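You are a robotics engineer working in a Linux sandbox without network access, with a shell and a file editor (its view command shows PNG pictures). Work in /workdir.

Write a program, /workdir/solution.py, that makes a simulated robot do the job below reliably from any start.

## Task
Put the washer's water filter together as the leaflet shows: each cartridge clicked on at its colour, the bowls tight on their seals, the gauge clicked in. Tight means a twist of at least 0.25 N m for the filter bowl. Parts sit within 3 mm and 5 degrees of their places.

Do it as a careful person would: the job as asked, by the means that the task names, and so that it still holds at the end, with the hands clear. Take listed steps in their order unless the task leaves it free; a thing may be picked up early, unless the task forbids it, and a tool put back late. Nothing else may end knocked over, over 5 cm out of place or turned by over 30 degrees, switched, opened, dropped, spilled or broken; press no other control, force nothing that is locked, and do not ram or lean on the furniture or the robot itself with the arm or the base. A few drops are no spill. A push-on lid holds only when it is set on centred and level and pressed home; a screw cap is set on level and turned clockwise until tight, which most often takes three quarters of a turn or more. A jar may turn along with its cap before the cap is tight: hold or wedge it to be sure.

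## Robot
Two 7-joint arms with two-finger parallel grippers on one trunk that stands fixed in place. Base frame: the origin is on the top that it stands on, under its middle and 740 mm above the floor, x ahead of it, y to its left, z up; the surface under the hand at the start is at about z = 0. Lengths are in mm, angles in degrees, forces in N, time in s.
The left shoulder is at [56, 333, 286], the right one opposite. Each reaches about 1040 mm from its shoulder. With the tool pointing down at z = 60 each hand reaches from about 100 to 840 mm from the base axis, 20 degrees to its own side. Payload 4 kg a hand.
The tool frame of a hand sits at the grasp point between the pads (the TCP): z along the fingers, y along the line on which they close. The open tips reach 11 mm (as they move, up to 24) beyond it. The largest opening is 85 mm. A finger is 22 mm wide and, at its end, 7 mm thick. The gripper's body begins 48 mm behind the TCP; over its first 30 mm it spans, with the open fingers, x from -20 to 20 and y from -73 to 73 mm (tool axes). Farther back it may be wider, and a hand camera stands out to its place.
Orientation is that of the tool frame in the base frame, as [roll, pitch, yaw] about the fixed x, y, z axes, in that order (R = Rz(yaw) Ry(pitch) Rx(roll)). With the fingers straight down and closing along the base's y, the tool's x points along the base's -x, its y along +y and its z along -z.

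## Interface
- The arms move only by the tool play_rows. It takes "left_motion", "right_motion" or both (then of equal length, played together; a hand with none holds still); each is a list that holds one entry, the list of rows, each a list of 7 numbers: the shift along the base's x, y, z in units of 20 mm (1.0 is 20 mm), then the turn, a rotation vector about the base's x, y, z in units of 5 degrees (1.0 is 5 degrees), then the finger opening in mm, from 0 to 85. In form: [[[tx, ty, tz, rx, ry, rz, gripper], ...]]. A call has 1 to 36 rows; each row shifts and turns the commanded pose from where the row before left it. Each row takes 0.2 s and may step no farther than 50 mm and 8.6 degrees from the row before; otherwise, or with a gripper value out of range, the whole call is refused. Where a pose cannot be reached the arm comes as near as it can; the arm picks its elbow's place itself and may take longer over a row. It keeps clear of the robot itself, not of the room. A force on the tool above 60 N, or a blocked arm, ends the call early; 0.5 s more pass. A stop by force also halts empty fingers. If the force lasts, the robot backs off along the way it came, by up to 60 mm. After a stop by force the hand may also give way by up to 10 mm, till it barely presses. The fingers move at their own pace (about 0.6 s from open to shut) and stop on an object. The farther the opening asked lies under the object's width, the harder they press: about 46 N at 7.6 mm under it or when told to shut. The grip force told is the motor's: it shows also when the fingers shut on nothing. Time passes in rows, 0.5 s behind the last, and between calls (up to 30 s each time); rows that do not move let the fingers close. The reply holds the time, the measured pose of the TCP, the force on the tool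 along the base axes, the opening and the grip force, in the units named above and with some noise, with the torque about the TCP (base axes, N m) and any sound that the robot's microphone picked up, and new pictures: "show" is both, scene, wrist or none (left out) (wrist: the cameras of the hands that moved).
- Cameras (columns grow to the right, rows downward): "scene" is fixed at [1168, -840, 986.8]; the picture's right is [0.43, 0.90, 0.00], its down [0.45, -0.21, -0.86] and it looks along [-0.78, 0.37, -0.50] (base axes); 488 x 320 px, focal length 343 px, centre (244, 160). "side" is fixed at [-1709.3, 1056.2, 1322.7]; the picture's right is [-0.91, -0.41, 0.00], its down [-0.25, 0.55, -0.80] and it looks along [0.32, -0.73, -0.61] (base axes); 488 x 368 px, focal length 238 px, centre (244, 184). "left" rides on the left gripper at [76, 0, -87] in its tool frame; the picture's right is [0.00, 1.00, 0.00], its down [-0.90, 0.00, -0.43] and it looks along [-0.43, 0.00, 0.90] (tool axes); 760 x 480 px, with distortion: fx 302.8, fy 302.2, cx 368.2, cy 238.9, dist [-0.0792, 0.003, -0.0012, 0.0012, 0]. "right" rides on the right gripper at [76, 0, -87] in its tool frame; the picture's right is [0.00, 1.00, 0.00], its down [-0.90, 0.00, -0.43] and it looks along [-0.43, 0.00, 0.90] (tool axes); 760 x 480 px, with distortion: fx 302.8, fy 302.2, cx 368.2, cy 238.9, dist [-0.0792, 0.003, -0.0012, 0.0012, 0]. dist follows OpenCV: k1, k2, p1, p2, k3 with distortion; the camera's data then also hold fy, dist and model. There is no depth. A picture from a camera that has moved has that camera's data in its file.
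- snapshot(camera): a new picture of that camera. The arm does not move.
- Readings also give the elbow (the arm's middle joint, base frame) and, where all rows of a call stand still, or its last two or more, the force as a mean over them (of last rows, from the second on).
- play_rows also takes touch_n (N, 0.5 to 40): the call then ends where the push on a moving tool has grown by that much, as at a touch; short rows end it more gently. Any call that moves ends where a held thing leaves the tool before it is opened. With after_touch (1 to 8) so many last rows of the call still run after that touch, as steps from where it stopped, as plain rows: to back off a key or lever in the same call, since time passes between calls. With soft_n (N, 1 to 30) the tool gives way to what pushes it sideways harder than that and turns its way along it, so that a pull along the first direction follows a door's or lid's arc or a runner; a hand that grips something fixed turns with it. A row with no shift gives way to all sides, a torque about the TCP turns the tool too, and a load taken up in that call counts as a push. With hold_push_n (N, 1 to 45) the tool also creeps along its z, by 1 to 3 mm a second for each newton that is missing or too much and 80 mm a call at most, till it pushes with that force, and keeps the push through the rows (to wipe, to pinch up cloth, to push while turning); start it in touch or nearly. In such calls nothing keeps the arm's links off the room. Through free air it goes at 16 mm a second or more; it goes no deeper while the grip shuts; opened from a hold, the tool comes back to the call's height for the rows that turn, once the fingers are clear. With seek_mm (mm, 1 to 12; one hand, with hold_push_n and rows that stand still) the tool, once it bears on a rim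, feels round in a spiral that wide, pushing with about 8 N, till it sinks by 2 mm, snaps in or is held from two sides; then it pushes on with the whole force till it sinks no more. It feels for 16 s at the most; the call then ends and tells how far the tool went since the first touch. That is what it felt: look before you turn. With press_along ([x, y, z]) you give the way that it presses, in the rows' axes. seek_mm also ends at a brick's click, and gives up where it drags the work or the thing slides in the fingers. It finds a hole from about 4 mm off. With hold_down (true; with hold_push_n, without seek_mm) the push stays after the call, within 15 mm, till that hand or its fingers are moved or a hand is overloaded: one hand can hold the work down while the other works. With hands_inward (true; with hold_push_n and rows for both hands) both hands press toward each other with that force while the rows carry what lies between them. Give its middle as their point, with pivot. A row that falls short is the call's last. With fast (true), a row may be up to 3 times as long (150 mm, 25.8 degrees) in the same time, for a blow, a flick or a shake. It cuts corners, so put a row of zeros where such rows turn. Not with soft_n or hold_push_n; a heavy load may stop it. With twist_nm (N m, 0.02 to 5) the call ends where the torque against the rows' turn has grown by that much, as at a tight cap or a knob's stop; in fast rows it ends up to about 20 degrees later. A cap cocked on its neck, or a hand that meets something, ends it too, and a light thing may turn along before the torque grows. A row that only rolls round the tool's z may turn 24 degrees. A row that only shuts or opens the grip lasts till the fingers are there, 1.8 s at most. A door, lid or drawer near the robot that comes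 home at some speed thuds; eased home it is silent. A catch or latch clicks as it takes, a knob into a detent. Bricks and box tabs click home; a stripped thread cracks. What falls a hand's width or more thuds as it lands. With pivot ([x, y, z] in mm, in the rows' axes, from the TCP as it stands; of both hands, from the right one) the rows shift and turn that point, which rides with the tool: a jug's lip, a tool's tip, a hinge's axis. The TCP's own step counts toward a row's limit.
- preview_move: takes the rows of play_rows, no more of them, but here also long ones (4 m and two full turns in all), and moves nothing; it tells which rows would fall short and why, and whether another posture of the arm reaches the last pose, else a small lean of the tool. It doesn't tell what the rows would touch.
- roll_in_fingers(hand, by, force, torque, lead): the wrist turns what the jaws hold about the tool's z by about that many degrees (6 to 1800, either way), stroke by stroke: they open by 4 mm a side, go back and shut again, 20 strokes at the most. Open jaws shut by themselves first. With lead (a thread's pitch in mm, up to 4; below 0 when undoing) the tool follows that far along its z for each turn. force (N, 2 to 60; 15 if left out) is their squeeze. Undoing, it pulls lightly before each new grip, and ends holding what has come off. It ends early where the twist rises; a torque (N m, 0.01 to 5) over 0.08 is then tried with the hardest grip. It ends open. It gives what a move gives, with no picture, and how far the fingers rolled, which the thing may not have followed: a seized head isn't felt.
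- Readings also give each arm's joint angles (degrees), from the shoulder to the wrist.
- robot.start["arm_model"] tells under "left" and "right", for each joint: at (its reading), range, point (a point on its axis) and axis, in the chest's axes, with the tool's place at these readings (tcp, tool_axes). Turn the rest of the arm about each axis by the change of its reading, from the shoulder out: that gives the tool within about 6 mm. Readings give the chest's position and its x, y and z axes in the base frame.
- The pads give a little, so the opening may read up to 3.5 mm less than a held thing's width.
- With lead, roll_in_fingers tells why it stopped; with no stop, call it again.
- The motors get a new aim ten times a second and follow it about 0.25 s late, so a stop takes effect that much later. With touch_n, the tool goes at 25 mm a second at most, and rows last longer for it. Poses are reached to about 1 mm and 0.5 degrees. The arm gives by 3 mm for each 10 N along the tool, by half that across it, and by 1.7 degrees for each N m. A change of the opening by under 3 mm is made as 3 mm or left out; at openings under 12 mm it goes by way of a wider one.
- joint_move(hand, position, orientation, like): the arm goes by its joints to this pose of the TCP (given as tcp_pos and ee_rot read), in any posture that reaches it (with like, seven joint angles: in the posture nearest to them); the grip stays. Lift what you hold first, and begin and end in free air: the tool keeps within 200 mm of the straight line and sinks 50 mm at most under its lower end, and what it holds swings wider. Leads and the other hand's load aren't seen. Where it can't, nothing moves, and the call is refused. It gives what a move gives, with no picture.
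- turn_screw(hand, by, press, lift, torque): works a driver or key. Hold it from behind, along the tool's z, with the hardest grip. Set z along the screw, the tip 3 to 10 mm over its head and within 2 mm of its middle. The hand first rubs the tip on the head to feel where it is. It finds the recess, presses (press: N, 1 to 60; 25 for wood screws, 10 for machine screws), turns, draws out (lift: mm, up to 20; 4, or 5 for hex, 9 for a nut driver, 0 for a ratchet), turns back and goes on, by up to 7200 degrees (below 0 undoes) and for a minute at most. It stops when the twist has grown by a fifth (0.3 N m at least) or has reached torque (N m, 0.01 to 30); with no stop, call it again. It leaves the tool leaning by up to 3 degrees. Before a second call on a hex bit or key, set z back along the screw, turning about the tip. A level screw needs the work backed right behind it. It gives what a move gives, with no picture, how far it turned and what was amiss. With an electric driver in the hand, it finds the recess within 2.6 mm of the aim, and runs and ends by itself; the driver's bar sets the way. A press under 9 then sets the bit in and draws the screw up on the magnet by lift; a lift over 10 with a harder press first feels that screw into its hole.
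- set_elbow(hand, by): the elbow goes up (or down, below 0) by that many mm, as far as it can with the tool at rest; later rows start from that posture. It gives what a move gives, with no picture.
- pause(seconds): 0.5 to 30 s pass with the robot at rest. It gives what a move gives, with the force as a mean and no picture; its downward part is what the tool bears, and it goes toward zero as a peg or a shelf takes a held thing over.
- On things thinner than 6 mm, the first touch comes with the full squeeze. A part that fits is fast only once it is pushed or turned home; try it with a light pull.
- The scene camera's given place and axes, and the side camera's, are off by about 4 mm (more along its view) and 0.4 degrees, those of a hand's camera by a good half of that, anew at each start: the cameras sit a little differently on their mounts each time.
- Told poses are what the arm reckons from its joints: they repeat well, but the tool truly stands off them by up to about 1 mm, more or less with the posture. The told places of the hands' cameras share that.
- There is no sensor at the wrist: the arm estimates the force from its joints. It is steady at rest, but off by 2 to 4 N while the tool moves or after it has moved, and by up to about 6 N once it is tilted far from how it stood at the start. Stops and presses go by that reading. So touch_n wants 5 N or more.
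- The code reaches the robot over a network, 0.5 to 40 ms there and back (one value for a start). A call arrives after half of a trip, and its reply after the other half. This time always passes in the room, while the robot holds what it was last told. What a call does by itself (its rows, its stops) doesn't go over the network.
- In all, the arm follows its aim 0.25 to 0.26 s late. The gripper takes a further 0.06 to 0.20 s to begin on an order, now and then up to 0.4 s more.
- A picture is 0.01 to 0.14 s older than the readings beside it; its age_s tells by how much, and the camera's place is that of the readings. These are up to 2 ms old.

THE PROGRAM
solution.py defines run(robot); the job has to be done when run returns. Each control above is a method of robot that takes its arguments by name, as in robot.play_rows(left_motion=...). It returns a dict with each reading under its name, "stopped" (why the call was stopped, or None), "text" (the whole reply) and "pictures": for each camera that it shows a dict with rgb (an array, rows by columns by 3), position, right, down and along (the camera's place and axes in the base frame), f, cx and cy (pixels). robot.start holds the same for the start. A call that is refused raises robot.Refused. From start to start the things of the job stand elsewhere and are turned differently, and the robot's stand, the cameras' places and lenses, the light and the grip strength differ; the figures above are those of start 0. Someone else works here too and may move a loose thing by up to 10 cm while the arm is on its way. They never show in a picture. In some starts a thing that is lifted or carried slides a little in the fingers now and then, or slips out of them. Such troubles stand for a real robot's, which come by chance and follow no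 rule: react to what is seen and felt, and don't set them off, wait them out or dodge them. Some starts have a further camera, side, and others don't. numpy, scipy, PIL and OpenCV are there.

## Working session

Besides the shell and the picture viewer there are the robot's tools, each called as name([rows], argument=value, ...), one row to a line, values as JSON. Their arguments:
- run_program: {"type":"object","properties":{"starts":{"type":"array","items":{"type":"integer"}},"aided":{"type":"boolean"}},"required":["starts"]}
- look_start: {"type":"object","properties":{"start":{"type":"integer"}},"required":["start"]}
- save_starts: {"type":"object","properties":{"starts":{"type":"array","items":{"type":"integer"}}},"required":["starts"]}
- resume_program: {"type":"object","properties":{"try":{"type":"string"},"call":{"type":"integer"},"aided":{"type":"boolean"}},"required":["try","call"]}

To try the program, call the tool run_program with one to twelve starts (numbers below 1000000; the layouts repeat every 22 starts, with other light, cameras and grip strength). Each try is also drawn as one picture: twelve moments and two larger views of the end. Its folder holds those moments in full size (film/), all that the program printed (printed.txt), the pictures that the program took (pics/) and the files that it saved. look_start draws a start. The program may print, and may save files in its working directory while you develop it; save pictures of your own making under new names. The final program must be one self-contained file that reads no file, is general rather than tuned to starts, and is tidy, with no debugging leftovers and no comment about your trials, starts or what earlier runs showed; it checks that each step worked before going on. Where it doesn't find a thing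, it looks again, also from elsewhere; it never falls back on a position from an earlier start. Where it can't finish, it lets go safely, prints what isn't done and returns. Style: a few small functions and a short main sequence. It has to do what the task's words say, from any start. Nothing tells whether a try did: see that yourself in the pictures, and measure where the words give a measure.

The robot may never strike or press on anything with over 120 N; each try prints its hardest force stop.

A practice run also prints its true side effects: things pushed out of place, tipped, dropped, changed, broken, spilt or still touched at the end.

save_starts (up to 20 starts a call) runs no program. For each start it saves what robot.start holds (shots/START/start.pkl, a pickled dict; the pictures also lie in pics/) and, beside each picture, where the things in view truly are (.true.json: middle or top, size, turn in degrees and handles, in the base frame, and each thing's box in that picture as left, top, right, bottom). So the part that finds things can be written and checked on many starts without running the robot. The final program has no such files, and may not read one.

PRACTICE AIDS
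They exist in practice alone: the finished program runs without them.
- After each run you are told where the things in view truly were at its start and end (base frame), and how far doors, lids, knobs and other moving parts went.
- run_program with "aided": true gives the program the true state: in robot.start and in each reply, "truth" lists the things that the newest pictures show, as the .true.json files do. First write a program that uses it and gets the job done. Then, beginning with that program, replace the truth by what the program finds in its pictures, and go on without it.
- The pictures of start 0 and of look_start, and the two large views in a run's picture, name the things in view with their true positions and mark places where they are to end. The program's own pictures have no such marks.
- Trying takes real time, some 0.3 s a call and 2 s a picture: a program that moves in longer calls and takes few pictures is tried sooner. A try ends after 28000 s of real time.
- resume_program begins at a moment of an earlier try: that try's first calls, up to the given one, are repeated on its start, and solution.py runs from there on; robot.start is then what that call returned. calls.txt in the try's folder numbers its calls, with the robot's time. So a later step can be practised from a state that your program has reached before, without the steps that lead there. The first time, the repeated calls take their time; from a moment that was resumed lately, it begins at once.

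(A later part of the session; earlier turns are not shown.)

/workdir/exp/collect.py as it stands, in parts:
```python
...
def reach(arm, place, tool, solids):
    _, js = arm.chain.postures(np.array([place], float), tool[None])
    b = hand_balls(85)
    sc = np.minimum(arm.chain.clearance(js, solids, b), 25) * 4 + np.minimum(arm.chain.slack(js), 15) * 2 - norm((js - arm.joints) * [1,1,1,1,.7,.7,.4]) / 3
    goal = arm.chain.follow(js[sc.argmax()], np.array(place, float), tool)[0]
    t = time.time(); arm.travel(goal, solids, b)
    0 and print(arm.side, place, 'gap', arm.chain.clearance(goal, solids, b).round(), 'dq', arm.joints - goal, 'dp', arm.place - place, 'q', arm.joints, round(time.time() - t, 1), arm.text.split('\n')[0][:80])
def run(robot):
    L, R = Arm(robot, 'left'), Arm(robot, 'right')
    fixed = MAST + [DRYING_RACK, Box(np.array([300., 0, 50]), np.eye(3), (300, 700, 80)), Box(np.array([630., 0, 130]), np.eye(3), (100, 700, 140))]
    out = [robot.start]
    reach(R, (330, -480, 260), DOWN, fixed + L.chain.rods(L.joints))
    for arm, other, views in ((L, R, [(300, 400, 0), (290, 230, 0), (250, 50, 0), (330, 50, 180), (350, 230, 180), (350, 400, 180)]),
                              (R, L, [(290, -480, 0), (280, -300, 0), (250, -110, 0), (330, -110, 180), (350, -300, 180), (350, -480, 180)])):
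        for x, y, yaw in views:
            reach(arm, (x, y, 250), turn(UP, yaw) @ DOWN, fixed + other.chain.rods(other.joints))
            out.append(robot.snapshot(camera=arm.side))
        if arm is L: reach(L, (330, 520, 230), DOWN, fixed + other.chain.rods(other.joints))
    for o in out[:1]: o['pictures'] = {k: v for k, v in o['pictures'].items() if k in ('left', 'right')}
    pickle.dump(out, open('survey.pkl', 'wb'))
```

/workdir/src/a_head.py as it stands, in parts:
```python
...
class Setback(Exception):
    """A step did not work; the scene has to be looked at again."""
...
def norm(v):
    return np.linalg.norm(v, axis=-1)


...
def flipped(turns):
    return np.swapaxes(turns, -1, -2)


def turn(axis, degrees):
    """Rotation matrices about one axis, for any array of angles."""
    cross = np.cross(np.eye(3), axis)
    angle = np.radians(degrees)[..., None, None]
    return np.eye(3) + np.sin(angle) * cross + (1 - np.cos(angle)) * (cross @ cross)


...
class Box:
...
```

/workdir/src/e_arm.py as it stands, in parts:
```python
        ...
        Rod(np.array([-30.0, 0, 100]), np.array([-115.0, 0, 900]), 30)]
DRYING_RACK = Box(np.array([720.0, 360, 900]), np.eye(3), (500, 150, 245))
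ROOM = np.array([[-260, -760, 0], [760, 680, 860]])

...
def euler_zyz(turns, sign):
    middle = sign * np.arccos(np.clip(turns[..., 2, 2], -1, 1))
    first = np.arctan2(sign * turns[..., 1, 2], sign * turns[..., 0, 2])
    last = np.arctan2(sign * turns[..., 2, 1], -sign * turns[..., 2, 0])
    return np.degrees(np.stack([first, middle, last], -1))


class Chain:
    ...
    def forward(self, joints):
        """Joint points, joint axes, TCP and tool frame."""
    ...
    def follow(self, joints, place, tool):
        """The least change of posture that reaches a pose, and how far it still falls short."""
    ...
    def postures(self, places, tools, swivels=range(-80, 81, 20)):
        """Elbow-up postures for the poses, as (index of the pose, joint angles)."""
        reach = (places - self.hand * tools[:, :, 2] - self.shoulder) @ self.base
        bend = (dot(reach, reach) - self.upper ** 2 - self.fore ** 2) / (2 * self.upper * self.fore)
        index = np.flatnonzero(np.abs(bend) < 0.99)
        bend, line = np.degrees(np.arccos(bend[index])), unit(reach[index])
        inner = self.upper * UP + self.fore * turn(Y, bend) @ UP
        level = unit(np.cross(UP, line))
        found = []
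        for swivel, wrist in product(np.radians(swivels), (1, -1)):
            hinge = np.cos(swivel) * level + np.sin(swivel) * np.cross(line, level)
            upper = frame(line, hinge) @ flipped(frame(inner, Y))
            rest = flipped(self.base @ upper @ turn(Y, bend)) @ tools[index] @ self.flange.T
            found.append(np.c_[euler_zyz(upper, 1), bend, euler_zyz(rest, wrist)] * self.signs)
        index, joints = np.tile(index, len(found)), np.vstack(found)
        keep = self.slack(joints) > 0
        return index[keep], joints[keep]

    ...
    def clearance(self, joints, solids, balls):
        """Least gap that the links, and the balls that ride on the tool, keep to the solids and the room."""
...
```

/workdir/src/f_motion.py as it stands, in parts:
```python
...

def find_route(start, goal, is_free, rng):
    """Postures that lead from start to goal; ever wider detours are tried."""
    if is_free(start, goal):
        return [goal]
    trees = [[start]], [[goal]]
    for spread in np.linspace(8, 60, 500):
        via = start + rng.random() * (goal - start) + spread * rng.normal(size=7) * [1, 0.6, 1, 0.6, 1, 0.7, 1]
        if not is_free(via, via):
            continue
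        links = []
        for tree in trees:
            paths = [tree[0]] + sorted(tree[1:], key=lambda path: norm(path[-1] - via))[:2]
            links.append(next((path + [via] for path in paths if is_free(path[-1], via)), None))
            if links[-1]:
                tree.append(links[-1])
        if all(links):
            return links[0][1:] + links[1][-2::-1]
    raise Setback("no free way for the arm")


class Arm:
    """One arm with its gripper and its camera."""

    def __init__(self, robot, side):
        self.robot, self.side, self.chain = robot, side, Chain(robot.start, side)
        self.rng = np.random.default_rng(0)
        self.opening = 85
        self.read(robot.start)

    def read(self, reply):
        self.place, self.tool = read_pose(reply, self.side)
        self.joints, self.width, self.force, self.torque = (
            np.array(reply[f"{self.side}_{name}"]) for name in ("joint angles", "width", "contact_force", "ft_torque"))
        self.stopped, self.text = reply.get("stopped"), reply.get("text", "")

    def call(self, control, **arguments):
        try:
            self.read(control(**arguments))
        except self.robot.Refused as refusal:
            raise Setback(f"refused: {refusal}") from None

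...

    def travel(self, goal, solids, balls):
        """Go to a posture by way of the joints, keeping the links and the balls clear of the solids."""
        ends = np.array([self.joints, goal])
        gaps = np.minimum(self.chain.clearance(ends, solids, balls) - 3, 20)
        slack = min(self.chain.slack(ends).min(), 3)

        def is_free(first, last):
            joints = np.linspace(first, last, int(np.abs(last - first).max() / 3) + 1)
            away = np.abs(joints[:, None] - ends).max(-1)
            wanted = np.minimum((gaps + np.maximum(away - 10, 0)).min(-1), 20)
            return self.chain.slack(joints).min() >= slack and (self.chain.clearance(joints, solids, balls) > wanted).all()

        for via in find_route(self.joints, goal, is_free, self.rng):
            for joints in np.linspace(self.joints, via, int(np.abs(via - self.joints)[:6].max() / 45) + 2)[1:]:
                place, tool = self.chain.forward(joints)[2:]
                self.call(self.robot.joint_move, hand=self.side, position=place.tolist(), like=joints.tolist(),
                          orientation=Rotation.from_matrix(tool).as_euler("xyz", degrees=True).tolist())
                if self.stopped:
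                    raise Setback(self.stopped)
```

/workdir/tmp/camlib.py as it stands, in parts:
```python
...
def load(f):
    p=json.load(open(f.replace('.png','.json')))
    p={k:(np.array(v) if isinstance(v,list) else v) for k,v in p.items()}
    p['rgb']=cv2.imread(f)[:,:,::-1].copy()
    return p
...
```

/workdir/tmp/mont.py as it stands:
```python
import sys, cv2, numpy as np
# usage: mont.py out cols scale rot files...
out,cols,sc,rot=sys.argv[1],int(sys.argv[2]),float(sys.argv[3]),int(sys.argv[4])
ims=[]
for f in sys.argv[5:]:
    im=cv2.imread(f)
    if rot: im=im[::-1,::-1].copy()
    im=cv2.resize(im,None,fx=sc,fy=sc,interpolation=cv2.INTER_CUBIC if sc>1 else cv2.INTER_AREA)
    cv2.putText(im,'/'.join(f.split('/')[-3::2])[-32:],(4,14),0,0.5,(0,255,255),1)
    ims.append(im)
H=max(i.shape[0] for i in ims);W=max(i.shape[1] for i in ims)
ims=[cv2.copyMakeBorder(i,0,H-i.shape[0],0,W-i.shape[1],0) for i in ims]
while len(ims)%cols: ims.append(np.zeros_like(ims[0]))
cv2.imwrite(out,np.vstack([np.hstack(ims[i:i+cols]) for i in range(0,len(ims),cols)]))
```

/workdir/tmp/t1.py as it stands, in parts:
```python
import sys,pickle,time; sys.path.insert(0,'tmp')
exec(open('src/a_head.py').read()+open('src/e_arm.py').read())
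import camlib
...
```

```bash
cd /workdir
python3 - <<'E'
s=open('src/f_motion.py').read()
a=s.index('def find_route'); b=s.index('class Arm')
s=s[:a]+'''def find_route(start, goals, advance, rng):
    """Postures that lead to one of the goals. advance(a, b) tells how far the line from a to b is free."""
    def nearest(tree, joints):
        return tree[norm((np.array([path[-1] for path in tree]) - joints) * JOINT_WEIGHTS).argmin()]

    for goal in goals:
        if advance(start, goal) is goal:
            return [goal]
    trees = [[start]], [[goal] for goal in goals]
    for attempt in range(1200):
        near, far = trees[attempt % 2], trees[1 - attempt % 2]
        aim = near[rng.integers(len(near))][-1] + rng.normal(size=7) * rng.uniform(10, 50)
        path = nearest(near, aim)
        near.append(path + [advance(path[-1], aim)])
        path = nearest(far, near[-1][-1])
        far.append(path + [advance(path[-1], near[-1][-1])])
        if far[-1][-1] is near[-1][-1]:
            rest, route = trees[0][-1][1:] + trees[1][-1][-2::-1], [start]
            while rest:
                skip = next((i for i in range(len(rest) - 1, 0, -1) if advance(route[-1], rest[i]) is rest[i]), 0)
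                route, rest = route + [rest[skip]], rest[skip + 1:]
            return route[1:]
    raise Setback("no free way for the arm")


'''+s[b:]
a=s.index('    def travel')
s=s[:a]+'''    def travel(self, goals, solids, balls):
        """Go by the joints to one of the postures, keeping the links and the balls clear of the solids."""
        ends = np.vstack([self.joints, goals])
        gaps = self.chain.clearance(ends, solids, balls) - 3
        slack = min(self.chain.slack(ends).min(), 5)

        def advance(first, last):
            joints = np.linspace(first, last, int(np.abs(last - first).max() / 3) + 2)
            away = norm((joints[:, None] - ends) * JOINT_WEIGHTS)
            wanted = np.minimum((gaps + np.maximum(away - 12, 0) / 2).min(-1), 20)
            free = (self.chain.slack(joints) >= slack) & (self.chain.clearance(joints, solids, balls) > wanted)
            return last if free.all() else joints[max(free.argmin() - 3, 0)]

        for via in find_route(self.joints, list(goals), advance, self.rng):
            for joints in np.linspace(self.joints, via, int(np.abs(via - self.joints)[:6].max() / 45) + 2)[1:]:
                place, tool = self.chain.forward(joints)[2:]
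                self.call(self.robot.joint_move, hand=self.side, position=place.tolist(), like=joints.tolist(),
                          orientation=Rotation.from_matrix(tool).as_euler("xyz", degrees=True).tolist())
                if self.stopped:
                    raise Setback(self.stopped)
'''
s=s.replace("def find_route","JOINT_WEIGHTS = np.array([1, 1.3, 1, 1, 0.6, 0.7, 0.3])\n\n\ndef find_route")
open('src/f_motion.py','w').write(s)
s=open('src/e_arm.py').read()
s=s.replace("for swivel, wrist in product(np.radians(swivels), (1, -1)):","for swivel, lean in product(np.radians(swivels), (1, -1)):")
s=s.replace("            rest = flipped(self.base @ upper @ turn(Y, bend)) @ tools[index] @ self.flange.T\n            found.append(np.c_[euler_zyz(upper, 1), bend, euler_zyz(rest, wrist)] * self.signs)","            rest = flipped(self.base @ upper @ turn(Y, bend)) @ tools[index] @ self.flange.T\n            found.append(np.c_[euler_zyz(upper, lean), bend, euler_zyz(rest, 1)] * self.signs)")
s=s.replace("DRYING_RACK = Box(np.array([720.0, 360, 900]), np.eye(3), (500, 150, 245))","DRYING_RACK = Box(np.array([720.0, 340, 900]), np.eye(3), (490, 120, 240))")
s=s.replace("[760, 680, 860]","[760, 760, 900]")
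open('src/e_arm.py','w').write(s)
s=open('exp/collect.py').read()
a=s.index("    goal = arm.chain.follow"); b=s.index('def run')
s=s[:a]+'''    order = np.argsort(-sc)[:5]; order = order[sc[order] > sc.max() - 40]
    arm.travel(arm.chain.follow(js[order], np.array(place, float), tool)[0], solids, b)
'''+s[b:]
s=s.replace("[DRYING_RACK,","[DRYING_RACK, Box(np.array([-200., 770, 70]), np.eye(3), (570, 300, 70)), Box(np.array([140., 760, 150]), np.eye(3), (100, 240, 145)),")
s=s.replace("(330, 520, 230)","(420, 450, 240)").replace("* [1,1,1,1,.7,.7,.4]","* JOINT_WEIGHTS")
open('exp/collect.py','w').write(s)
E
cat > tmp/mock.py <<'E'
import pickle, numpy as np
from scipy.spatial.transform import Rotation as Rot
class Mock:
    class Refused(Exception): pass
    def __init__(s,i,G):
        s.start=pickle.load(open(f'shots/{i}/start.pkl','rb')); s.r=dict(s.start); s.C={h:G['Chain'](s.start,h) for h in('left','right')}; s.n=0; s.way=0
    def setq(s,h,q):
        p,t=s.C[h].forward(q)[2:]; s.way+=np.abs(q-s.r[h+'_joint angles'])[:6].max(); s.n+=1
        s.r.update({h+'_joint angles':q,h+'_tcp_pos':p,h+'_ee_rot':Rot.from_matrix(t).as_euler('xyz',degrees=True),'stopped':None}); return dict(s.r)
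    def joint_move(s,hand,position,orientation,like): return s.setq(hand,np.array(like))
    def snapshot(s,camera): return {}
E
cat > tmp/t3.py <<'E'
import sys,time; sys.path.insert(0,'tmp')
from mock import Mock
exec(open('solution.py').read().replace("pickle.dump(out, open('survey.pkl', 'wb'))","").replace("for o in out[:1]:","for o in []:"))
for i in range(11):
    m=Mock(i,globals()); t=time.time()
    try: run(m)
    except Setback as e: print(e)
    print(i,m.n,round(m.way),round(time.time()-t,1))
E
cat src/a_head.py src/e_arm.py src/f_motion.py exp/collect.py > solution.py; python3 tmp/t3.py
```

```text
0 16 440 0.1
1 19 501 0.2
2 17 452 0.1
3 18 520 0.1
4 16 481 0.1
5 16 482 0.1
6 17 467 0.1
7 18 513 0.1
8 20 630 0.8
9 19 497 0.2
10 19 500 0.1
```

run_program(starts=[22,26,6,29,30,10], aided=true)

```text
start 22: the program ran to its end; ended at 89 s after 32 calls; force stops 0; side effects: none; picture: runs/013_start22/film.png
truly, at the start (base frame, mm): filter head middle [197.0, -90.0, 30.0], turned -55.0 degrees; seal ring middle [254.0, 263.0, 19.0], turned -91.0 degrees; seal ring middle [253.0, 191.0, 19.0], turned -91.0 degrees; seal ring middle [253.0, 119.0, 19.0], turned -91.0 degrees; sediment cartridge middle [377.0, 186.0, 24.0], turned 144.0 degrees; filter bowl middle [302.0, -308.0, 35.0], turned 163.0 degrees; carbon cartridge middle [395.0, 331.0, 16.0], turned 86.0 degrees; filter bowl middle [314.0, -429.0, 35.0], turned 26.0 degrees; resin cartridge middle [343.0, 122.0, 47.0], turned -91.0 degrees; filter bowl middle [228.0, -399.0, 35.0], turned -113.0 degrees; pressure gauge middle [210.0, -285.0, 25.0], turned 88.0 degrees; filter leaflet middle [562.0, 5.0, 133.0], turned -92.0 degrees; seal board middle [298.0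, 191.0, 9.0], turned -91.0 degrees; bowl board middle [280.0, -370.0, 11.0], turned -89.0 degrees; blue shorts middle [539.0, -449.0, 33.0], its own corners (two of the hem, then the upper outer ends) [[493.0, -439.0, 1.0], [502.0, -569.0, 1.0], [607.0, -567.0, 6.0], [632.0, -419.0, 2.0]], the middle of its top edge [559.0, -525.0, 1.0], 18% lying open
truly, at the end (base frame, mm): filter head middle [197.0, -90.0, 30.0], turned -55.0 degrees; seal ring middle [254.0, 263.0, 19.0], turned -91.0 degrees; seal ring middle [253.0, 191.0, 19.0], turned -91.0 degrees; seal ring middle [253.0, 119.0, 19.0], turned -91.0 degrees; sediment cartridge middle [377.0, 186.0, 24.0], turned 144.0 degrees; filter bowl middle [302.0, -308.0, 35.0], turned 163.0 degrees; carbon cartridge middle [395.0, 331.0, 16.0], turned 86.0 degrees; filter bowl middle [314.0, -429.0, 35.0], turned 26.0 degrees; resin cartridge middle [343.0, 122.0, 47.0], turned -91.0 degrees; filter bowl middle [228.0, -399.0, 35.0], turned -113.0 degrees; pressure gauge middle [210.0, -285.0, 25.0], turned 88.0 degrees; bowl board middle [280.0, -370.0, 11.0], turned -89.0 degrees; blue shorts middle [539.0, -449.0, 33.0], its own corners (two of the hem, then the upper outer ends) [[493.0, -439.0, 1.0], [502.0, -569.0, 1.0], [607.0, -567.0, 6.0], [632.0, -419.0, 2.0]], the middle of its top edge [559.0, -525.0, 1.0], 18% lying open; seal board middle [298.0, 191.0, 9.0], turned -91.0 degrees; iron heat dial middle [145.0, 734.0, 218.0], turned to 0.0 degrees (shut 0.0, open 270.0); iron middle [140.0, 720.0, 215.0], turned 70.0 degrees
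truly, parts that move: iron heat dial turns from 0 (shut) to 270 (open) degrees: 0 at the start, 0 to 0 on the way, 0 at the end

start 26: the program ran to its end; ended at 98 s after 31 calls; force stops 0; side effects: none; picture: runs/013_start26/film.png
truly, at the start (base frame, mm): filter head middle [260.0, -1.0, 30.0], turned -27.0 degrees; seal ring middle [267.0, 338.0, 19.0], turned -98.0 degrees; seal ring middle [257.0, 267.0, 19.0], turned -98.0 degrees; seal ring middle [246.0, 196.0, 19.0], turned -98.0 degrees; sediment cartridge middle [468.0, 192.0, 16.0], turned 161.0 degrees; filter bowl middle [376.0, -236.0, 35.0], turned 54.0 degrees; carbon cartridge middle [396.0, 314.0, 24.0], turned 79.0 degrees; filter bowl middle [416.0, -342.0, 27.0], turned -7.0 degrees; resin cartridge middle [313.0, 176.0, 24.0], turned 97.0 degrees; filter bowl middle [203.0, -359.0, 35.0], turned 33.0 degrees; pressure gauge middle [235.0, -228.0, 25.0], turned 25.0 degrees; filter leaflet middle [576.0, -19.0, 133.0], turned -91.0 degrees; seal board middle [301.0, 261.0, 9.0], turned -98.0 degrees
truly, at the end (base frame, mm): filter head middle [260.0, -1.0, 30.0], turned -27.0 degrees; seal ring middle [267.0, 338.0, 19.0], turned -98.0 degrees; seal ring middle [257.0, 267.0, 19.0], turned -98.0 degrees; seal ring middle [246.0, 196.0, 19.0], turned -98.0 degrees; sediment cartridge middle [468.0, 192.0, 16.0], turned 161.0 degrees; filter bowl middle [376.0, -236.0, 35.0], turned 54.0 degrees; carbon cartridge middle [396.0, 314.0, 24.0], turned 79.0 degrees; filter bowl middle [416.0, -342.0, 27.0], turned -7.0 degrees; resin cartridge middle [313.0, 176.0, 24.0], turned 97.0 degrees; filter bowl middle [203.0, -359.0, 35.0], turned 33.0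 degrees; pressure gauge middle [235.0, -228.0, 25.0], turned 25.0 degrees; blue shorts middle [539.0, -399.0, 33.0], its own corners (two of the hem, then the upper outer ends) [[493.0, -389.0, 1.0], [502.0, -519.0, 1.0], [607.0, -518.0, 6.0], [632.0, -369.0, 2.0]], the middle of its top edge [559.0, -475.0, 1.0], 18% lying open; bowl board middle [285.0, -315.0, 11.0], turned -90.0 degrees; seal board middle [301.0, 261.0, 9.0], turned -98.0 degrees; iron heat dial middle [145.0, 784.0, 218.0], turned to 0.0 degrees (shut 0.0, open 270.0); iron middle [140.0, 770.0, 215.0], turned 70.0 degrees
truly, parts that move: iron heat dial turns from 0 (shut) to 270 (open) degrees: 0 at the start, 0 to 0 on the way, 0 at the end

start 6: the program ran to its end; ended at 84 s after 29 calls; force stops 0; side effects: none; picture: runs/013_start6/film.png
truly, at the start (base frame, mm): filter head middle [194.0, -82.0, 30.0], turned 84.0 degrees; seal ring middle [240.0, 267.0, 19.0], turned -90.0 degrees; seal ring middle [240.0, 195.0, 19.0], turned -90.0 degrees; seal ring middle [240.0, 123.0, 19.0], turned -90.0 degrees; sediment cartridge middle [432.0, 148.0, 16.0], turned 144.0 degrees; filter bowl middle [434.0, -315.0, 27.0], turned -31.0 degrees; carbon cartridge middle [360.0, 284.0, 24.0], turned -88.0 degrees; filter bowl middle [329.0, -376.0, 35.0], turned 134.0 degrees; resin cartridge middle [348.0, 94.0, 24.0], turned 54.0 degrees; filter bowl middle [248.0, -381.0, 35.0], turned -6.0 degrees; pressure gauge middle [253.0, -279.0, 25.0], turned -81.0 degrees; filter leaflet middle [574.0, -19.0, 133.0], turned -87.0 degrees; seal board middle [285.0, 195.0, 9.0], turned -90.0 degrees; bowl board middle [286.0, -359.0, 11.0], turned -87.0 degrees
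truly, at the end (base frame, mm): filter head middle [194.0, -82.0, 30.0], turned 84.0 degrees; seal ring middle [240.0, 267.0, 19.0], turned -90.0 degrees; seal ring middle [240.0, 195.0, 19.0], turned -90.0 degrees; seal ring middle [240.0, 123.0, 19.0], turned -90.0 degrees; sediment cartridge middle [432.0, 148.0, 16.0], turned 144.0 degrees; filter bowl middle [434.0, -315.0, 27.0], turned -31.0 degrees; carbon cartridge middle [360.0, 284.0, 24.0], turned -88.0 degrees; filter bowl middle [329.0, -376.0, 35.0], turned 134.0 degrees; resin cartridge middle [348.0, 94.0, 24.0], turned 54.0 degrees; filter bowl middle [248.0, -381.0, 35.0], turned -6.0 degrees; pressure gauge middle [253.0, -279.0, 25.0], turned -81.0 degrees; bowl board middle [286.0, -359.0, 11.0], turned -87.0 degrees; blue shorts middle [539.0, -449.0, 33.0], its own corners (two of the hem, then the upper outer ends) [[493.0, -439.0, 1.0], [502.0, -569.0, 1.0], [607.0, -568.0, 6.0], [632.0, -419.0, 2.0]], the middle of its top edge [559.0, -525.0, 1.0], 18% lying open; seal board middle [285.0, 195.0, 9.0], turned -90.0 degrees; iron heat dial middle [145.0, 734.0, 218.0], turned to 0.0 degrees (shut 0.0, open 270.0); iron middle [140.0, 720.0, 215.0], turned 70.0 degrees
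truly, parts that move: iron heat dial turns from 0 (shut) to 270 (open) degrees: 0 at the start, 0 to 0 on the way, 0 at the end

start 29: the program crashed; ended at 18 s after 4 calls; force stops 0; side effects: none; picture: runs/013_start29/film.png
truly, at the start (base frame, mm): filter head middle [233.0, -38.0, 30.0], turned 27.0 degrees; seal ring middle [235.0, 308.0, 19.0], turned -91.0 degrees; seal ring middle [235.0, 236.0, 19.0], turned -91.0 degrees; seal ring middle [234.0, 164.0, 19.0], turned -91.0 degrees; sediment cartridge middle [305.0, 226.0, 24.0], turned 59.0 degrees; filter bowl middle [280.0, -351.0, 35.0], turned 98.0 degrees; carbon cartridge middle [492.0, 209.0, 16.0], turned -28.0 degrees; filter bowl middle [410.0, -377.0, 27.0], turned -21.0 degrees; resin cartridge middle [423.0, 105.0, 16.0], turned 142.0 degrees; filter bowl middle [204.0, -416.0, 34.0], turned 38.0 degrees; pressure gauge middle [202.0, -345.0, 25.0], turned 25.0 degrees; filter leaflet middle [548.0, -53.0, 133.0], turned -92.0 degrees; seal board middle [280.0, 236.0, 9.0], turned -91.0 degrees; bowl board middle [264.0, -329.0, 11.0], turned -80.0 degrees
truly, at the end (base frame, mm): filter head middle [233.0, -38.0, 30.0], turned 27.0 degrees; seal ring middle [235.0, 308.0, 19.0], turned -91.0 degrees; seal ring middle [235.0, 236.0, 19.0], turned -91.0 degrees; seal ring middle [234.0, 164.0, 19.0], turned -91.0 degrees; sediment cartridge middle [305.0, 226.0, 24.0], turned 59.0 degrees; filter bowl middle [280.0, -351.0, 35.0], turned 98.0 degrees; carbon cartridge middle [492.0, 209.0, 16.0], turned -28.0 degrees; filter bowl middle [410.0, -377.0, 27.0], turned -21.0 degrees; resin cartridge middle [423.0, 105.0, 16.0], turned 142.0 degrees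; filter bowl middle [204.0, -416.0, 34.0], turned 38.0 degrees; pressure gauge middle [202.0, -345.0, 25.0], turned 25.0 degrees; seal board middle [280.0, 236.0, 9.0], turned -91.0 degrees; bowl board middle [264.0, -329.0, 11.0], turned -80.0 degrees; blue shorts middle [539.0, -399.0, 33.0], its own corners (two of the hem, then the upper outer ends) [[493.0, -389.0, 1.0], [502.0, -519.0, 1.0], [607.0, -517.0, 6.0], [632.0, -369.0, 2.0]], the middle of its top edge [559.0, -475.0, 1.0], 18% lying open; iron middle [140.0, 770.0, 215.0], turned 70.0 degrees
Traceback (most recent call last):
  File "solution.py", line 372, in run
    reach(arm, (x, y, 250), turn(UP, yaw) @ DOWN, fixed + other.chain.rods(other.joints))
    ~~~~~^^^^^^^^^^^^^^^^^^^^^^^^^^^^^^^^^^^^^^^^^^^^^^^^^^^^^^^^^^^^^^^^^^^^^^^^^^^^^^^^
  File "solution.py", line 363, in reach
    arm.travel(arm.chain.follow(js[order], np.array(place, float), tool)[0], solids, b)
    ~~~~~~~~~~^^^^^^^^^^^^^^^^^^^^^^^^^^^^^^^^^^^^^^^^^^^^^^^^^^^^^^^^^^^^^^^^^^^^^^^^^
  File "solution.py", line 349, in travel
    self.call(self.robot.joint_move, hand=self.side, position=place.tolist(), like=joints.tolist(),
    ~~~~~~~~~^^^^^^^^^^^^^^^^^^^^^^^^^^^^^^^^^^^^^^^^^^^^^^^^^^^^^^^^^^^^^^^^^^^^^^^^^^^^^^^^^^^^^^
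  File "solution.py", line 305, in call
    raise Setback(f"refused: {refusal}") from None
<run_path>.Setback: refused: it found no way there; nothing moved

start 30: the program ran to its end; ended at 93 s after 30 calls; force stops 0; side effects: none; picture: runs/013_start30/film.png
truly, at the start (base frame, mm): filter head middle [273.0, 84.0, 30.0], turned 0.0 degrees; seal ring middle [242.0, 388.0, 19.0], turned -95.0 degrees; seal ring middle [236.0, 317.0, 19.0], turned -95.0 degrees; seal ring middle [230.0, 245.0, 19.0], turned -95.0 degrees; sediment cartridge middle [327.0, 279.0, 24.0], turned 100.0 degrees; filter bowl middle [313.0, -216.0, 35.0], turned 47.0 degrees; carbon cartridge middle [363.0, 401.0, 24.0], turned 171.0 degrees; filter bowl middle [396.0, -275.0, 32.0], turned -41.0 degrees; resin cartridge middle [403.0, 229.0, 16.0], turned -12.0 degrees; filter bowl middle [240.0, -315.0, 53.0], turned -90.0 degrees; pressure gauge middle [169.0, -217.0, 19.0], turned -90.0 degrees; filter leaflet middle [546.0, 15.0, 133.0], turned -84.0 degrees; iron middle [140.0, 820.0, 215.0], turned 70.0 degrees; seal board middle [281.0, 313.0, 9.0], turned -95.0 degrees; bowl board middle [285.0, -265.0, 11.0], turned -90.0 degrees
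truly, at the end (base frame, mm): filter head middle [273.0, 84.0, 30.0], turned 0.0 degrees; seal ring middle [242.0, 388.0, 19.0], turned -95.0 degrees; seal ring middle [236.0, 317.0, 19.0], turned -95.0 degrees; seal ring middle [230.0, 245.0, 19.0], turned -95.0 degrees; sediment cartridge middle [327.0, 279.0, 24.0], turned 100.0 degrees; filter bowl middle [313.0, -216.0, 35.0], turned 47.0 degrees; carbon cartridge middle [363.0, 401.0, 24.0], turned 171.0 degrees; filter bowl middle [396.0, -275.0, 32.0], turned -41.0 degrees; resin cartridge middle [403.0, 229.0, 16.0], turned -12.0 degrees; filter bowl middle [240.0, -315.0, 53.0], turned -90.0 degrees; pressure gauge middle [169.0, -217.0, 19.0], turned -90.0 degrees; seal board middle [281.0, 313.0, 9.0], turned -95.0 degrees; blue shorts middle [539.0, -349.0, 33.0], its own corners (two of the hem, then the upper outer ends) [[493.0, -339.0, 1.0], [502.0, -469.0, 1.0], [607.0, -468.0, 6.0], [632.0, -319.0, 2.0]], the middle of its top edge [559.0, -425.0, 1.0], 18% lying open; bowl board middle [285.0, -265.0, 11.0], turned -90.0 degrees

start 10: the program ran to its end; ended at 62 s after 31 calls; force stops 0; side effects: none; picture: runs/013_start10/film.png
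truly, at the start (base frame, mm): filter head middle [222.0, -48.0, 30.0], turned -7.0 degrees; seal ring middle [270.0, 338.0, 19.0], turned -103.0 degrees; seal ring middle [253.0, 268.0, 19.0], turned -103.0 degrees; seal ring middle [237.0, 198.0, 19.0], turned -103.0 degrees; sediment cartridge middle [435.0, 231.0, 16.0], turned -178.0 degrees; filter bowl middle [437.0, -276.0, 27.0], turned -18.0 degrees; carbon cartridge middle [357.0, 313.0, 47.0], turned -103.0 degrees; filter bowl middle [321.0, -353.0, 35.0], turned -172.0 degrees; resin cartridge middle [394.0, 136.0, 16.0], turned 55.0 degrees; filter bowl middle [231.0, -383.0, 53.0], turned -85.0 degrees; pressure gauge middle [182.0, -247.0, 25.0], turned -32.0 degrees; filter leaflet middle [549.0, 57.0, 133.0], turned -88.0 degrees; seal board middle [297.0, 257.0, 9.0], turned -103.0 degrees; bowl board middle [271.0, -329.0, 11.0], turned -85.0 degrees; blue shorts middle [539.0, -399.0, 33.0], its own corners (two of the hem, then the upper outer ends) [[493.0, -389.0, 1.0], [502.0, -519.0, 1.0], [607.0, -517.0, 6.0], [632.0, -369.0, 2.0]], the middle of its top edge [559.0, -475.0, 1.0], 18% lying open
truly, at the end (base frame, mm): filter head middle [222.0, -48.0, 30.0], turned -7.0 degrees; seal ring middle [270.0, 338.0, 19.0], turned -103.0 degrees; seal ring middle [253.0, 268.0, 19.0], turned -103.0 degrees; seal ring middle [237.0, 198.0, 19.0], turned -103.0 degrees; sediment cartridge middle [435.0, 231.0, 16.0], turned -178.0 degrees; filter bowl middle [437.0, -276.0, 27.0], turned -18.0 degrees; carbon cartridge middle [357.0, 313.0, 47.0], turned -103.0 degrees; filter bowl middle [321.0, -353.0, 35.0], turned -172.0 degrees; resin cartridge middle [394.0, 136.0, 16.0], turned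 55.0 degrees; filter bowl middle [231.0, -383.0, 53.0], turned -85.0 degrees; pressure gauge middle [182.0, -247.0, 25.0], turned -32.0 degrees; blue shorts middle [539.0, -399.0, 33.0], its own corners (two of the hem, then the upper outer ends) [[493.0, -389.0, 1.0], [502.0, -519.0, 1.0], [607.0, -517.0, 6.0], [632.0, -369.0, 2.0]], the middle of its top edge [559.0, -475.0, 1.0], 18% lying open; bowl board middle [271.0, -329.0, 11.0], turned -85.0 degrees; seal board middle [297.0, 257.0, 9.0], turned -103.0 degrees; iron heat dial middle [145.0, 784.0, 218.0], turned to 0.0 degrees (shut 0.0, open 270.0); iron middle [140.0, 770.0, 215.0], turned 70.0 degrees
truly, parts that move: iron heat dial turns from 0 (shut) to 270 (open) degrees: 0 at the start, 0 to 0 on the way, 0 at the end
```

```bash
cd /workdir && cat runs/013_start29/calls.txt; cat > tmp/t3.py <<'E'
import sys,time; sys.path.insert(0,'tmp')
from mock import Mock
exec(open('solution.py').read().replace("pickle.dump(out, open('survey.pkl', 'wb'))","").replace("for o in out[:1]:","for o in []:"))
m=Mock(7,globals()); o=m.joint_move
def jm(**k):
    if m.n<7: print(k['hand'],np.round(k['like']),np.round(k['position']),np.round(k['orientation']))
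    return o(**k)
m.joint_move=jm; run(m)
E
python3 tmp/t3.py; ls runs/013_start29/film
```

```text
1 7.9 s joint_move
2 15.8 s joint_move
3 17.9 s joint_move
right [ 7. 10. -0. 95.  0. 75. -7.] [ 434. -283.  308.] [-180.    0.   -0.]
right [ -29.    3.    0.  112.   -0.   64. -151.] [ 330. -480.  260.] [-180.    0. -180.]
left [-52.  31. -73. 108.  25.  75. 151.] [363. 332. 225.] [-179.  -11.  179.]
left [ -86.   42. -113.  120.   38.   81.  140.] [300. 400. 250.] [-180.    0.  180.]
left [ -61.   48. -116.  120.   42.   87.  112.] [307. 314. 251.] [180.  -0. 180.]
left [ -36.   54. -120.  120.   45.   94.   85.] [290. 230. 250.] [-180.    0.  180.]
left [   5.   58. -111.  108.   53.   97.   59.] [250.  50. 250.] [-180.   -0.  180.]
00_0s.png
01_0s.png
02_8s.png
03_8s.png
04_8s.png
05_8s.png
06_16s.png
07_16s.png
08_16s.png
09_16s.png
10_18s.png
11_18s.png
```

```bash
cd /workdir && cat > exp/e1.py <<'E'


np.set_printoptions(precision=1, suppress=True, linewidth=200)
def run(robot):
    s=robot.start
    print(s['left_joint angles'], s['left_tcp_pos'], s['left_ee_rot'], s['left_elbow'], 'arm_model' in s)
    def jm(**k):
        try:
            r=robot.joint_move(hand='left',**k); print('ok',k,r['left_joint angles'],r['left_elbow'],r['time_s']); return True
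        except robot.Refused as e: print('refused',k,e)
    back=dict(position=s['left_tcp_pos'],orientation=s['left_ee_rot'],like=s['left_joint angles'])
    for k in (dict(position=[300,400,250],orientation=[-180,0,180],like=[-86,42,-113,120,38,81,140]),
              dict(position=[300,400,250],orientation=[-180,0,180],like=[-86,42,-113,120,38,81,140]),
              dict(position=[302,400,245],orientation=[-180,0,178],like=[-86,42,-113,120,38,81,140]),
              dict(position=[300,400,250],orientation=[-180,0,180]),
              dict(position=[400,330,330],orientation=[-180,0,180],like=[0,5,0,95,0,80,170]),
              dict(position=[420,330,400],orientation=[-180,0,150],like=[0,15,0,65,0,100,150]),
              dict(position=[330,-329,8],orientation=[-180,0,180])):
        if k['position'][2]<10: k['position']=[280,236,-5]
        if k['position'][2]<10: break
        if jm(**k): jm(**back)
E
cat src/a_head.py exp/e1.py > solution.py
```

```text
(no output)
```

resume_program(try="013_start29", call=3, aided=true)

```text
start 29: the program ran to its end; ended at 169 s after 12 calls; force stops 0; side effects: none; picture: runs/014_start29/film.png
truly, at the start (base frame, mm): filter head middle [233.0, -38.0, 30.0], turned 27.0 degrees; seal ring middle [235.0, 308.0, 19.0], turned -91.0 degrees; seal ring middle [235.0, 236.0, 19.0], turned -91.0 degrees; seal ring middle [234.0, 164.0, 19.0], turned -91.0 degrees; sediment cartridge middle [305.0, 226.0, 24.0], turned 59.0 degrees; filter bowl middle [280.0, -351.0, 35.0], turned 98.0 degrees; carbon cartridge middle [492.0, 209.0, 16.0], turned -28.0 degrees; filter bowl middle [410.0, -377.0, 27.0], turned -21.0 degrees; resin cartridge middle [423.0, 105.0, 16.0], turned 142.0 degrees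; filter bowl middle [204.0, -416.0, 34.0], turned 38.0 degrees; pressure gauge middle [202.0, -345.0, 25.0], turned 25.0 degrees; filter leaflet middle [548.0, -53.0, 133.0], turned -92.0 degrees; seal board middle [280.0, 236.0, 9.0], turned -91.0 degrees; bowl board middle [264.0, -329.0, 11.0], turned -80.0 degrees
truly, at the end (base frame, mm): filter head middle [233.0, -38.0, 30.0], turned 27.0 degrees; seal ring middle [235.0, 308.0, 19.0], turned -91.0 degrees; seal ring middle [235.0, 236.0, 19.0], turned -91.0 degrees; seal ring middle [234.0, 164.0, 19.0], turned -91.0 degrees; sediment cartridge middle [305.0, 226.0, 24.0], turned 59.0 degrees; filter bowl middle [280.0, -351.0, 35.0], turned 98.0 degrees; carbon cartridge middle [492.0, 209.0, 16.0], turned -28.0 degrees; filter bowl middle [410.0, -377.0, 27.0], turned -21.0 degrees; resin cartridge middle [423.0, 105.0, 16.0], turned 142.0 degrees; filter bowl middle [204.0, -416.0, 34.0], turned 38.0 degrees; pressure gauge middle [202.0, -345.0, 25.0], turned 25.0 degrees; seal board middle [280.0, 236.0, 9.0], turned -91.0 degrees; bowl board middle [264.0, -329.0, 11.0], turned -80.0 degrees; blue shorts middle [539.0, -399.0, 33.0], its own corners (two of the hem, then the upper outer ends) [[493.0, -389.0, 1.0], [502.0, -519.0, 1.0], [607.0, -517.0, 6.0], [632.0, -369.0, 2.0]], the middle of its top edge [559.0, -475.0, 1.0], 18% lying open; iron middle [140.0, 770.0, 215.0], turned 70.0 degrees
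[47.7, 31.4, 86.0, 115.1, -19.3, 81.7, -125.0] [288.4, 384.9, 224.9] [-175.2, -20.3, 172.8] [219.1, 172.2, 642.1] True
ok {'position': [300, 400, 250], 'orientation': [-180, 0, 180], 'like': [-86, 42, -113, 120, 38, 81, 140]} [-84.6, 43.0, -113.3, 120.2, 39.3, 82.4, 137.8] [72.0, 611.7, 597.9] 31.8
ok {'position': [288.4, 384.9, 224.9], 'orientation': [-175.2, -20.3, 172.8], 'like': [47.7, 31.4, 86.0, 115.1, -19.3, 81.7, -125.0]} [47.3, 31.1, 85.4, 114.9, -19.2, 81.8, -125.1] [219.0, 174.1, 642.8] 45.6
ok {'position': [300, 400, 250], 'orientation': [-180, 0, 180], 'like': [-86, 42, -113, 120, 38, 81, 140]} [-84.4, 43.5, -113.4, 119.9, 39.2, 82.8, 137.5] [73.0, 615.0, 594.9] 59.5
ok {'position': [288.4, 384.9, 224.9], 'orientation': [-175.2, -20.3, 172.8], 'like': [47.7, 31.4, 86.0, 115.1, -19.3, 81.7, -125.0]} [47.3, 31.7, 86.0, 115.0, -19.5, 82.1, -124.5] [221.9, 171.0, 640.1] 73.4
ok {'position': [302, 400, 245], 'orientation': [-180, 0, 178], 'like': [-86, 42, -113, 120, 38, 81, 140]} [-83.6, 43.8, -112.4, 120.4, 39.9, 82.2, 139.1] [77.9, 616.9, 592.9] 87.3
ok {'position': [288.4, 384.9, 224.9], 'orientation': [-175.2, -20.3, 172.8], 'like': [47.7, 31.4, 86.0, 115.1, -19.3, 81.7, -125.0]} [47.2, 31.1, 85.5, 115.0, -19.2, 81.7, -124.9] [219.0, 173.8, 642.9] 101.3
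ok {'position': [300, 400, 250], 'orientation': [-180, 0, 180]} [74.6, 23.4, 118.1, 123.1, -21.9, 70.0, -126.6] [120.0, 168.0, 669.9] 103.4
ok {'position': [288.4, 384.9, 224.9], 'orientation': [-175.2, -20.3, 172.8], 'like': [47.7, 31.4, 86.0, 115.1, -19.3, 81.7, -125.0]} [47.6, 31.9, 86.3, 115.1, -19.6, 81.9, -124.7] [222.0, 169.0, 640.1] 105.5
ok {'position': [400, 330, 330], 'orientation': [-180, 0, 180], 'like': [0, 5, 0, 95, 0, 80, 170]} [-33.8, 6.7, -37.4, 96.8, 4.0, 77.9, 175.5] [93.8, 361.0, 703.9] 121.3
ok {'position': [288.4, 384.9, 224.9], 'orientation': [-175.2, -20.3, 172.8], 'like': [47.7, 31.4, 86.0, 115.1, -19.3, 81.7, -125.0]} [47.6, 31.9, 86.6, 115.1, -19.8, 81.9, -124.2] [222.0, 170.0, 640.1] 137.1
ok {'position': [420, 330, 400], 'orientation': [-180, 0, 150], 'like': [0, 15, 0, 65, 0, 100, 150]} [-55.1, 31.2, -95.3, 81.1, 31.4, 100.5, 175.2] [171.0, 511.1, 648.9] 152.8
ok {'position': [288.4, 384.9, 224.9], 'orientation': [-175.2, -20.3, 172.8], 'like': [47.7, 31.4, 86.0, 115.1, -19.3, 81.7, -125.0]} [47.5, 31.7, 86.4, 115.2, -19.8, 81.9, -124.4] [221.0, 171.1, 640.9] 168.6
```

```bash
cd /workdir && cat > exp/e1.py <<'E'


np.set_printoptions(precision=1, suppress=True, linewidth=200)
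def run(robot):
    def jm(p,yaw=180,**k):
        try:
            r=robot.joint_move(hand='left',position=p,orientation=[180,0,yaw],**k); print('ok',p,r['left_tcp_pos'],r['left_joint angles'],r['time_s'],r['stopped'],r['left_contact_force']); return True
        except robot.Refused as e: print('refused',p,e)
    jm([380,120,150])
    jm([550,-50,100])
    jm([380,120,150])
    jm([410,10,35],90)
    jm([150,90,35],90)
    jm([330,-150,35],120)
    jm([330,-150,150],120)
    jm([305,226,150],149)
    for z in (70,60,50,45,40): jm([305,226,z],149)
    jm([305,226,150],149)
    for z in (30,24,20,16,13): jm([380,380,z],180)
E
cat src/a_head.py exp/e1.py > solution.py
```

```text
(no output)
```

resume_program(try="013_start29", call=3, aided=true)

```text
start 29: the program ran to its end; ended at 74 s after 19 calls; force stops 1, the hardest at 60 N; side effects: wf board a is still touched; wf sediment is still touched; picture: runs/015_start29/film.png
truly, at the start (base frame, mm): filter head middle [233.0, -38.0, 30.0], turned 27.0 degrees; seal ring middle [235.0, 308.0, 19.0], turned -91.0 degrees; seal ring middle [235.0, 236.0, 19.0], turned -91.0 degrees; seal ring middle [234.0, 164.0, 19.0], turned -91.0 degrees; sediment cartridge middle [305.0, 226.0, 24.0], turned 59.0 degrees; filter bowl middle [280.0, -351.0, 35.0], turned 98.0 degrees; carbon cartridge middle [492.0, 209.0, 16.0], turned -28.0 degrees; filter bowl middle [410.0, -377.0, 27.0], turned -21.0 degrees; resin cartridge middle [423.0, 105.0, 16.0], turned 142.0 degrees; filter bowl middle [204.0, -416.0, 34.0], turned 38.0 degrees; pressure gauge middle [202.0, -345.0, 25.0], turned 25.0 degrees; filter leaflet middle [548.0, -53.0, 133.0], turned -92.0 degrees; seal board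 middle [280.0, 236.0, 9.0], turned -91.0 degrees; bowl board middle [264.0, -329.0, 11.0], turned -80.0 degrees
truly, at the end (base frame, mm): filter head middle [223.0, -40.0, 30.0], turned 27.0 degrees; seal ring middle [235.0, 308.0, 19.0], turned -91.0 degrees; seal ring middle [235.0, 236.0, 19.0], turned -91.0 degrees; seal ring middle [234.0, 164.0, 19.0], turned -91.0 degrees; sediment cartridge middle [383.0, 378.0, 16.0], turned 35.0 degrees; filter bowl middle [280.0, -351.0, 35.0], turned 98.0 degrees; carbon cartridge middle [492.0, 209.0, 16.0], turned -28.0 degrees; filter bowl middle [410.0, -377.0, 27.0], turned -21.0 degrees; resin cartridge middle [423.0, 105.0, 16.0], turned 142.0 degrees; filter bowl middle [204.0, -416.0, 34.0], turned 38.0 degrees; pressure gauge middle [202.0, -345.0, 25.0], turned 25.0 degrees; seal board middle [280.0, 236.0, 8.0], turned -91.0 degrees; bowl board middle [264.0, -329.0, 11.0], turned -80.0 degrees; blue shorts middle [539.0, -399.0, 33.0], its own corners (two of the hem, then the upper outer ends) [[493.0, -389.0, 1.0], [502.0, -519.0, 1.0], [607.0, -517.0, 6.0], [632.0, -369.0, 2.0]], the middle of its top edge [559.0, -475.0, 1.0], 18% lying open
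ok [380, 120, 150] [379.7, 119.4, 149.7] [84.1, 45.3, 82.9, 113.5, -48.8, 68.7, -161.8] 20.4 None [-0.1, -0.3, 0.0]
ok [550, -50, 100] [549.9, -50.3, 100.1] [29.5, 54.3, -18.6, 61.5, 16.3, 66.6, 132.6] 35.9 None [0.5, -0.5, -2.2]
ok [380, 120, 150] [379.7, 120.3, 150.2] [14.3, 24.1, -24.9, 111.3, 13.1, 47.5, 133.8] 38.8 None [-0.8, -1.8, 0.2]
ok [410, 10, 35] [410.4, 10.2, 34.9] [67.2, 48.1, 40.0, 101.3, -41.4, 46.7, -96.3] 51.1 None [-0.9, -1.2, -1.6]
ok [150, 90, 35] [353.4, 12.2, 39.8] [69.1, 42.2, 33.9, 109.7, -37.9, 39.9, -104.1] 52.5 stopped (left hand): the force on the tool passed its limit at 60 N (the readings are from after the stop); the commanded pose is now the measured one [2.4, -2.2, 10.5]
ok [330, -150, 35] [329.9, -150.3, 34.5] [87.3, 58.8, 51.3, 84.4, -49.6, 61.4, -145.0] 55.3 None [-1.2, -0.5, -1.0]
ok [330, -150, 150] [330.0, -150.4, 150.5] [88.8, 49.5, 56.0, 78.8, -41.3, 73.1, -150.6] 56.6 None [-0.3, -1.2, 0.3]
ok [305, 226, 150] [304.5, 226.2, 150.4] [85.1, 20.0, 79.0, 133.2, -27.9, 46.3, -135.9] 59.7 None [-0.6, -2.9, -1.4]
ok [305, 226, 70] [305.1, 226.6, 69.9] [62.8, 29.8, 54.3, 139.5, -49.9, 32.0, -116.1] 61.6 None [-2.0, -0.6, 0.2]
ok [305, 226, 60] [304.9, 226.6, 59.8] [60.1, 30.9, 50.8, 140.0, -53.1, 30.0, -113.4] 62.5 None [-1.7, -0.5, -0.9]
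ok [305, 226, 50] [305.2, 226.1, 49.5] [57.6, 32.4, 47.6, 140.4, -57.1, 28.2, -110.0] 63.4 None [-1.4, -2.5, -0.3]
ok [305, 226, 45] [305.0, 226.6, 45.1] [55.7, 32.7, 45.0, 140.6, -58.4, 26.8, -109.0] 64.2 None [-0.1, -1.8, -0.7]
ok [305, 226, 40] [305.4, 226.0, 40.6] [54.8, 33.3, 43.7, 140.7, -60.2, 26.0, -107.5] 65.0 None [0.0, -1.6, -0.4]
ok [305, 226, 150] [305.0, 226.0, 149.5] [82.8, 18.3, 74.9, 133.0, -25.5, 45.0, -138.9] 67.5 None [-2.3, -2.5, -1.9]
ok [380, 380, 30] [380.2, 380.4, 30.6] [25.8, 41.0, 49.3, 130.8, -59.8, 35.1, -110.0] 70.7 None [1.0, -1.3, 1.8]
ok [380, 380, 24] [380.0, 380.8, 24.9] [24.4, 41.3, 47.1, 130.9, -60.5, 33.6, -109.5] 71.5 None [-1.0, -1.7, 2.7]
ok [380, 380, 20] [379.8, 380.0, 20.5] [23.7, 41.9, 46.2, 131.0, -61.7, 33.2, -108.5] 72.3 None [-0.6, -1.1, 3.3]
ok [380, 380, 16] [379.8, 379.1, 19.4] [22.9, 41.9, 45.6, 130.9, -62.1, 33.4, -107.7] 73.1 None [-1.1, -2.8, 9.2]
ok [380, 380, 13] [379.7, 377.0, 17.6] [22.4, 42.1, 45.1, 130.9, -62.6, 33.6, -107.2] 73.8 None [-2.0, -6.0, 12.5]
```

```bash
cd /workdir
ls runs/015_start29/film; python3 tmp/mont.py tmp/a.png 2 1 0 $(ls runs/015_start29/film/*.png | sed -n '4,7p')
```

```text
00_0s.png
01_8s.png
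02_8s.png
03_16s.png
04_36s.png
05_51s.png
06_51s.png
07_57s.png
08_62s.png
09_71s.png
10_71s.png
11_74s.png
```

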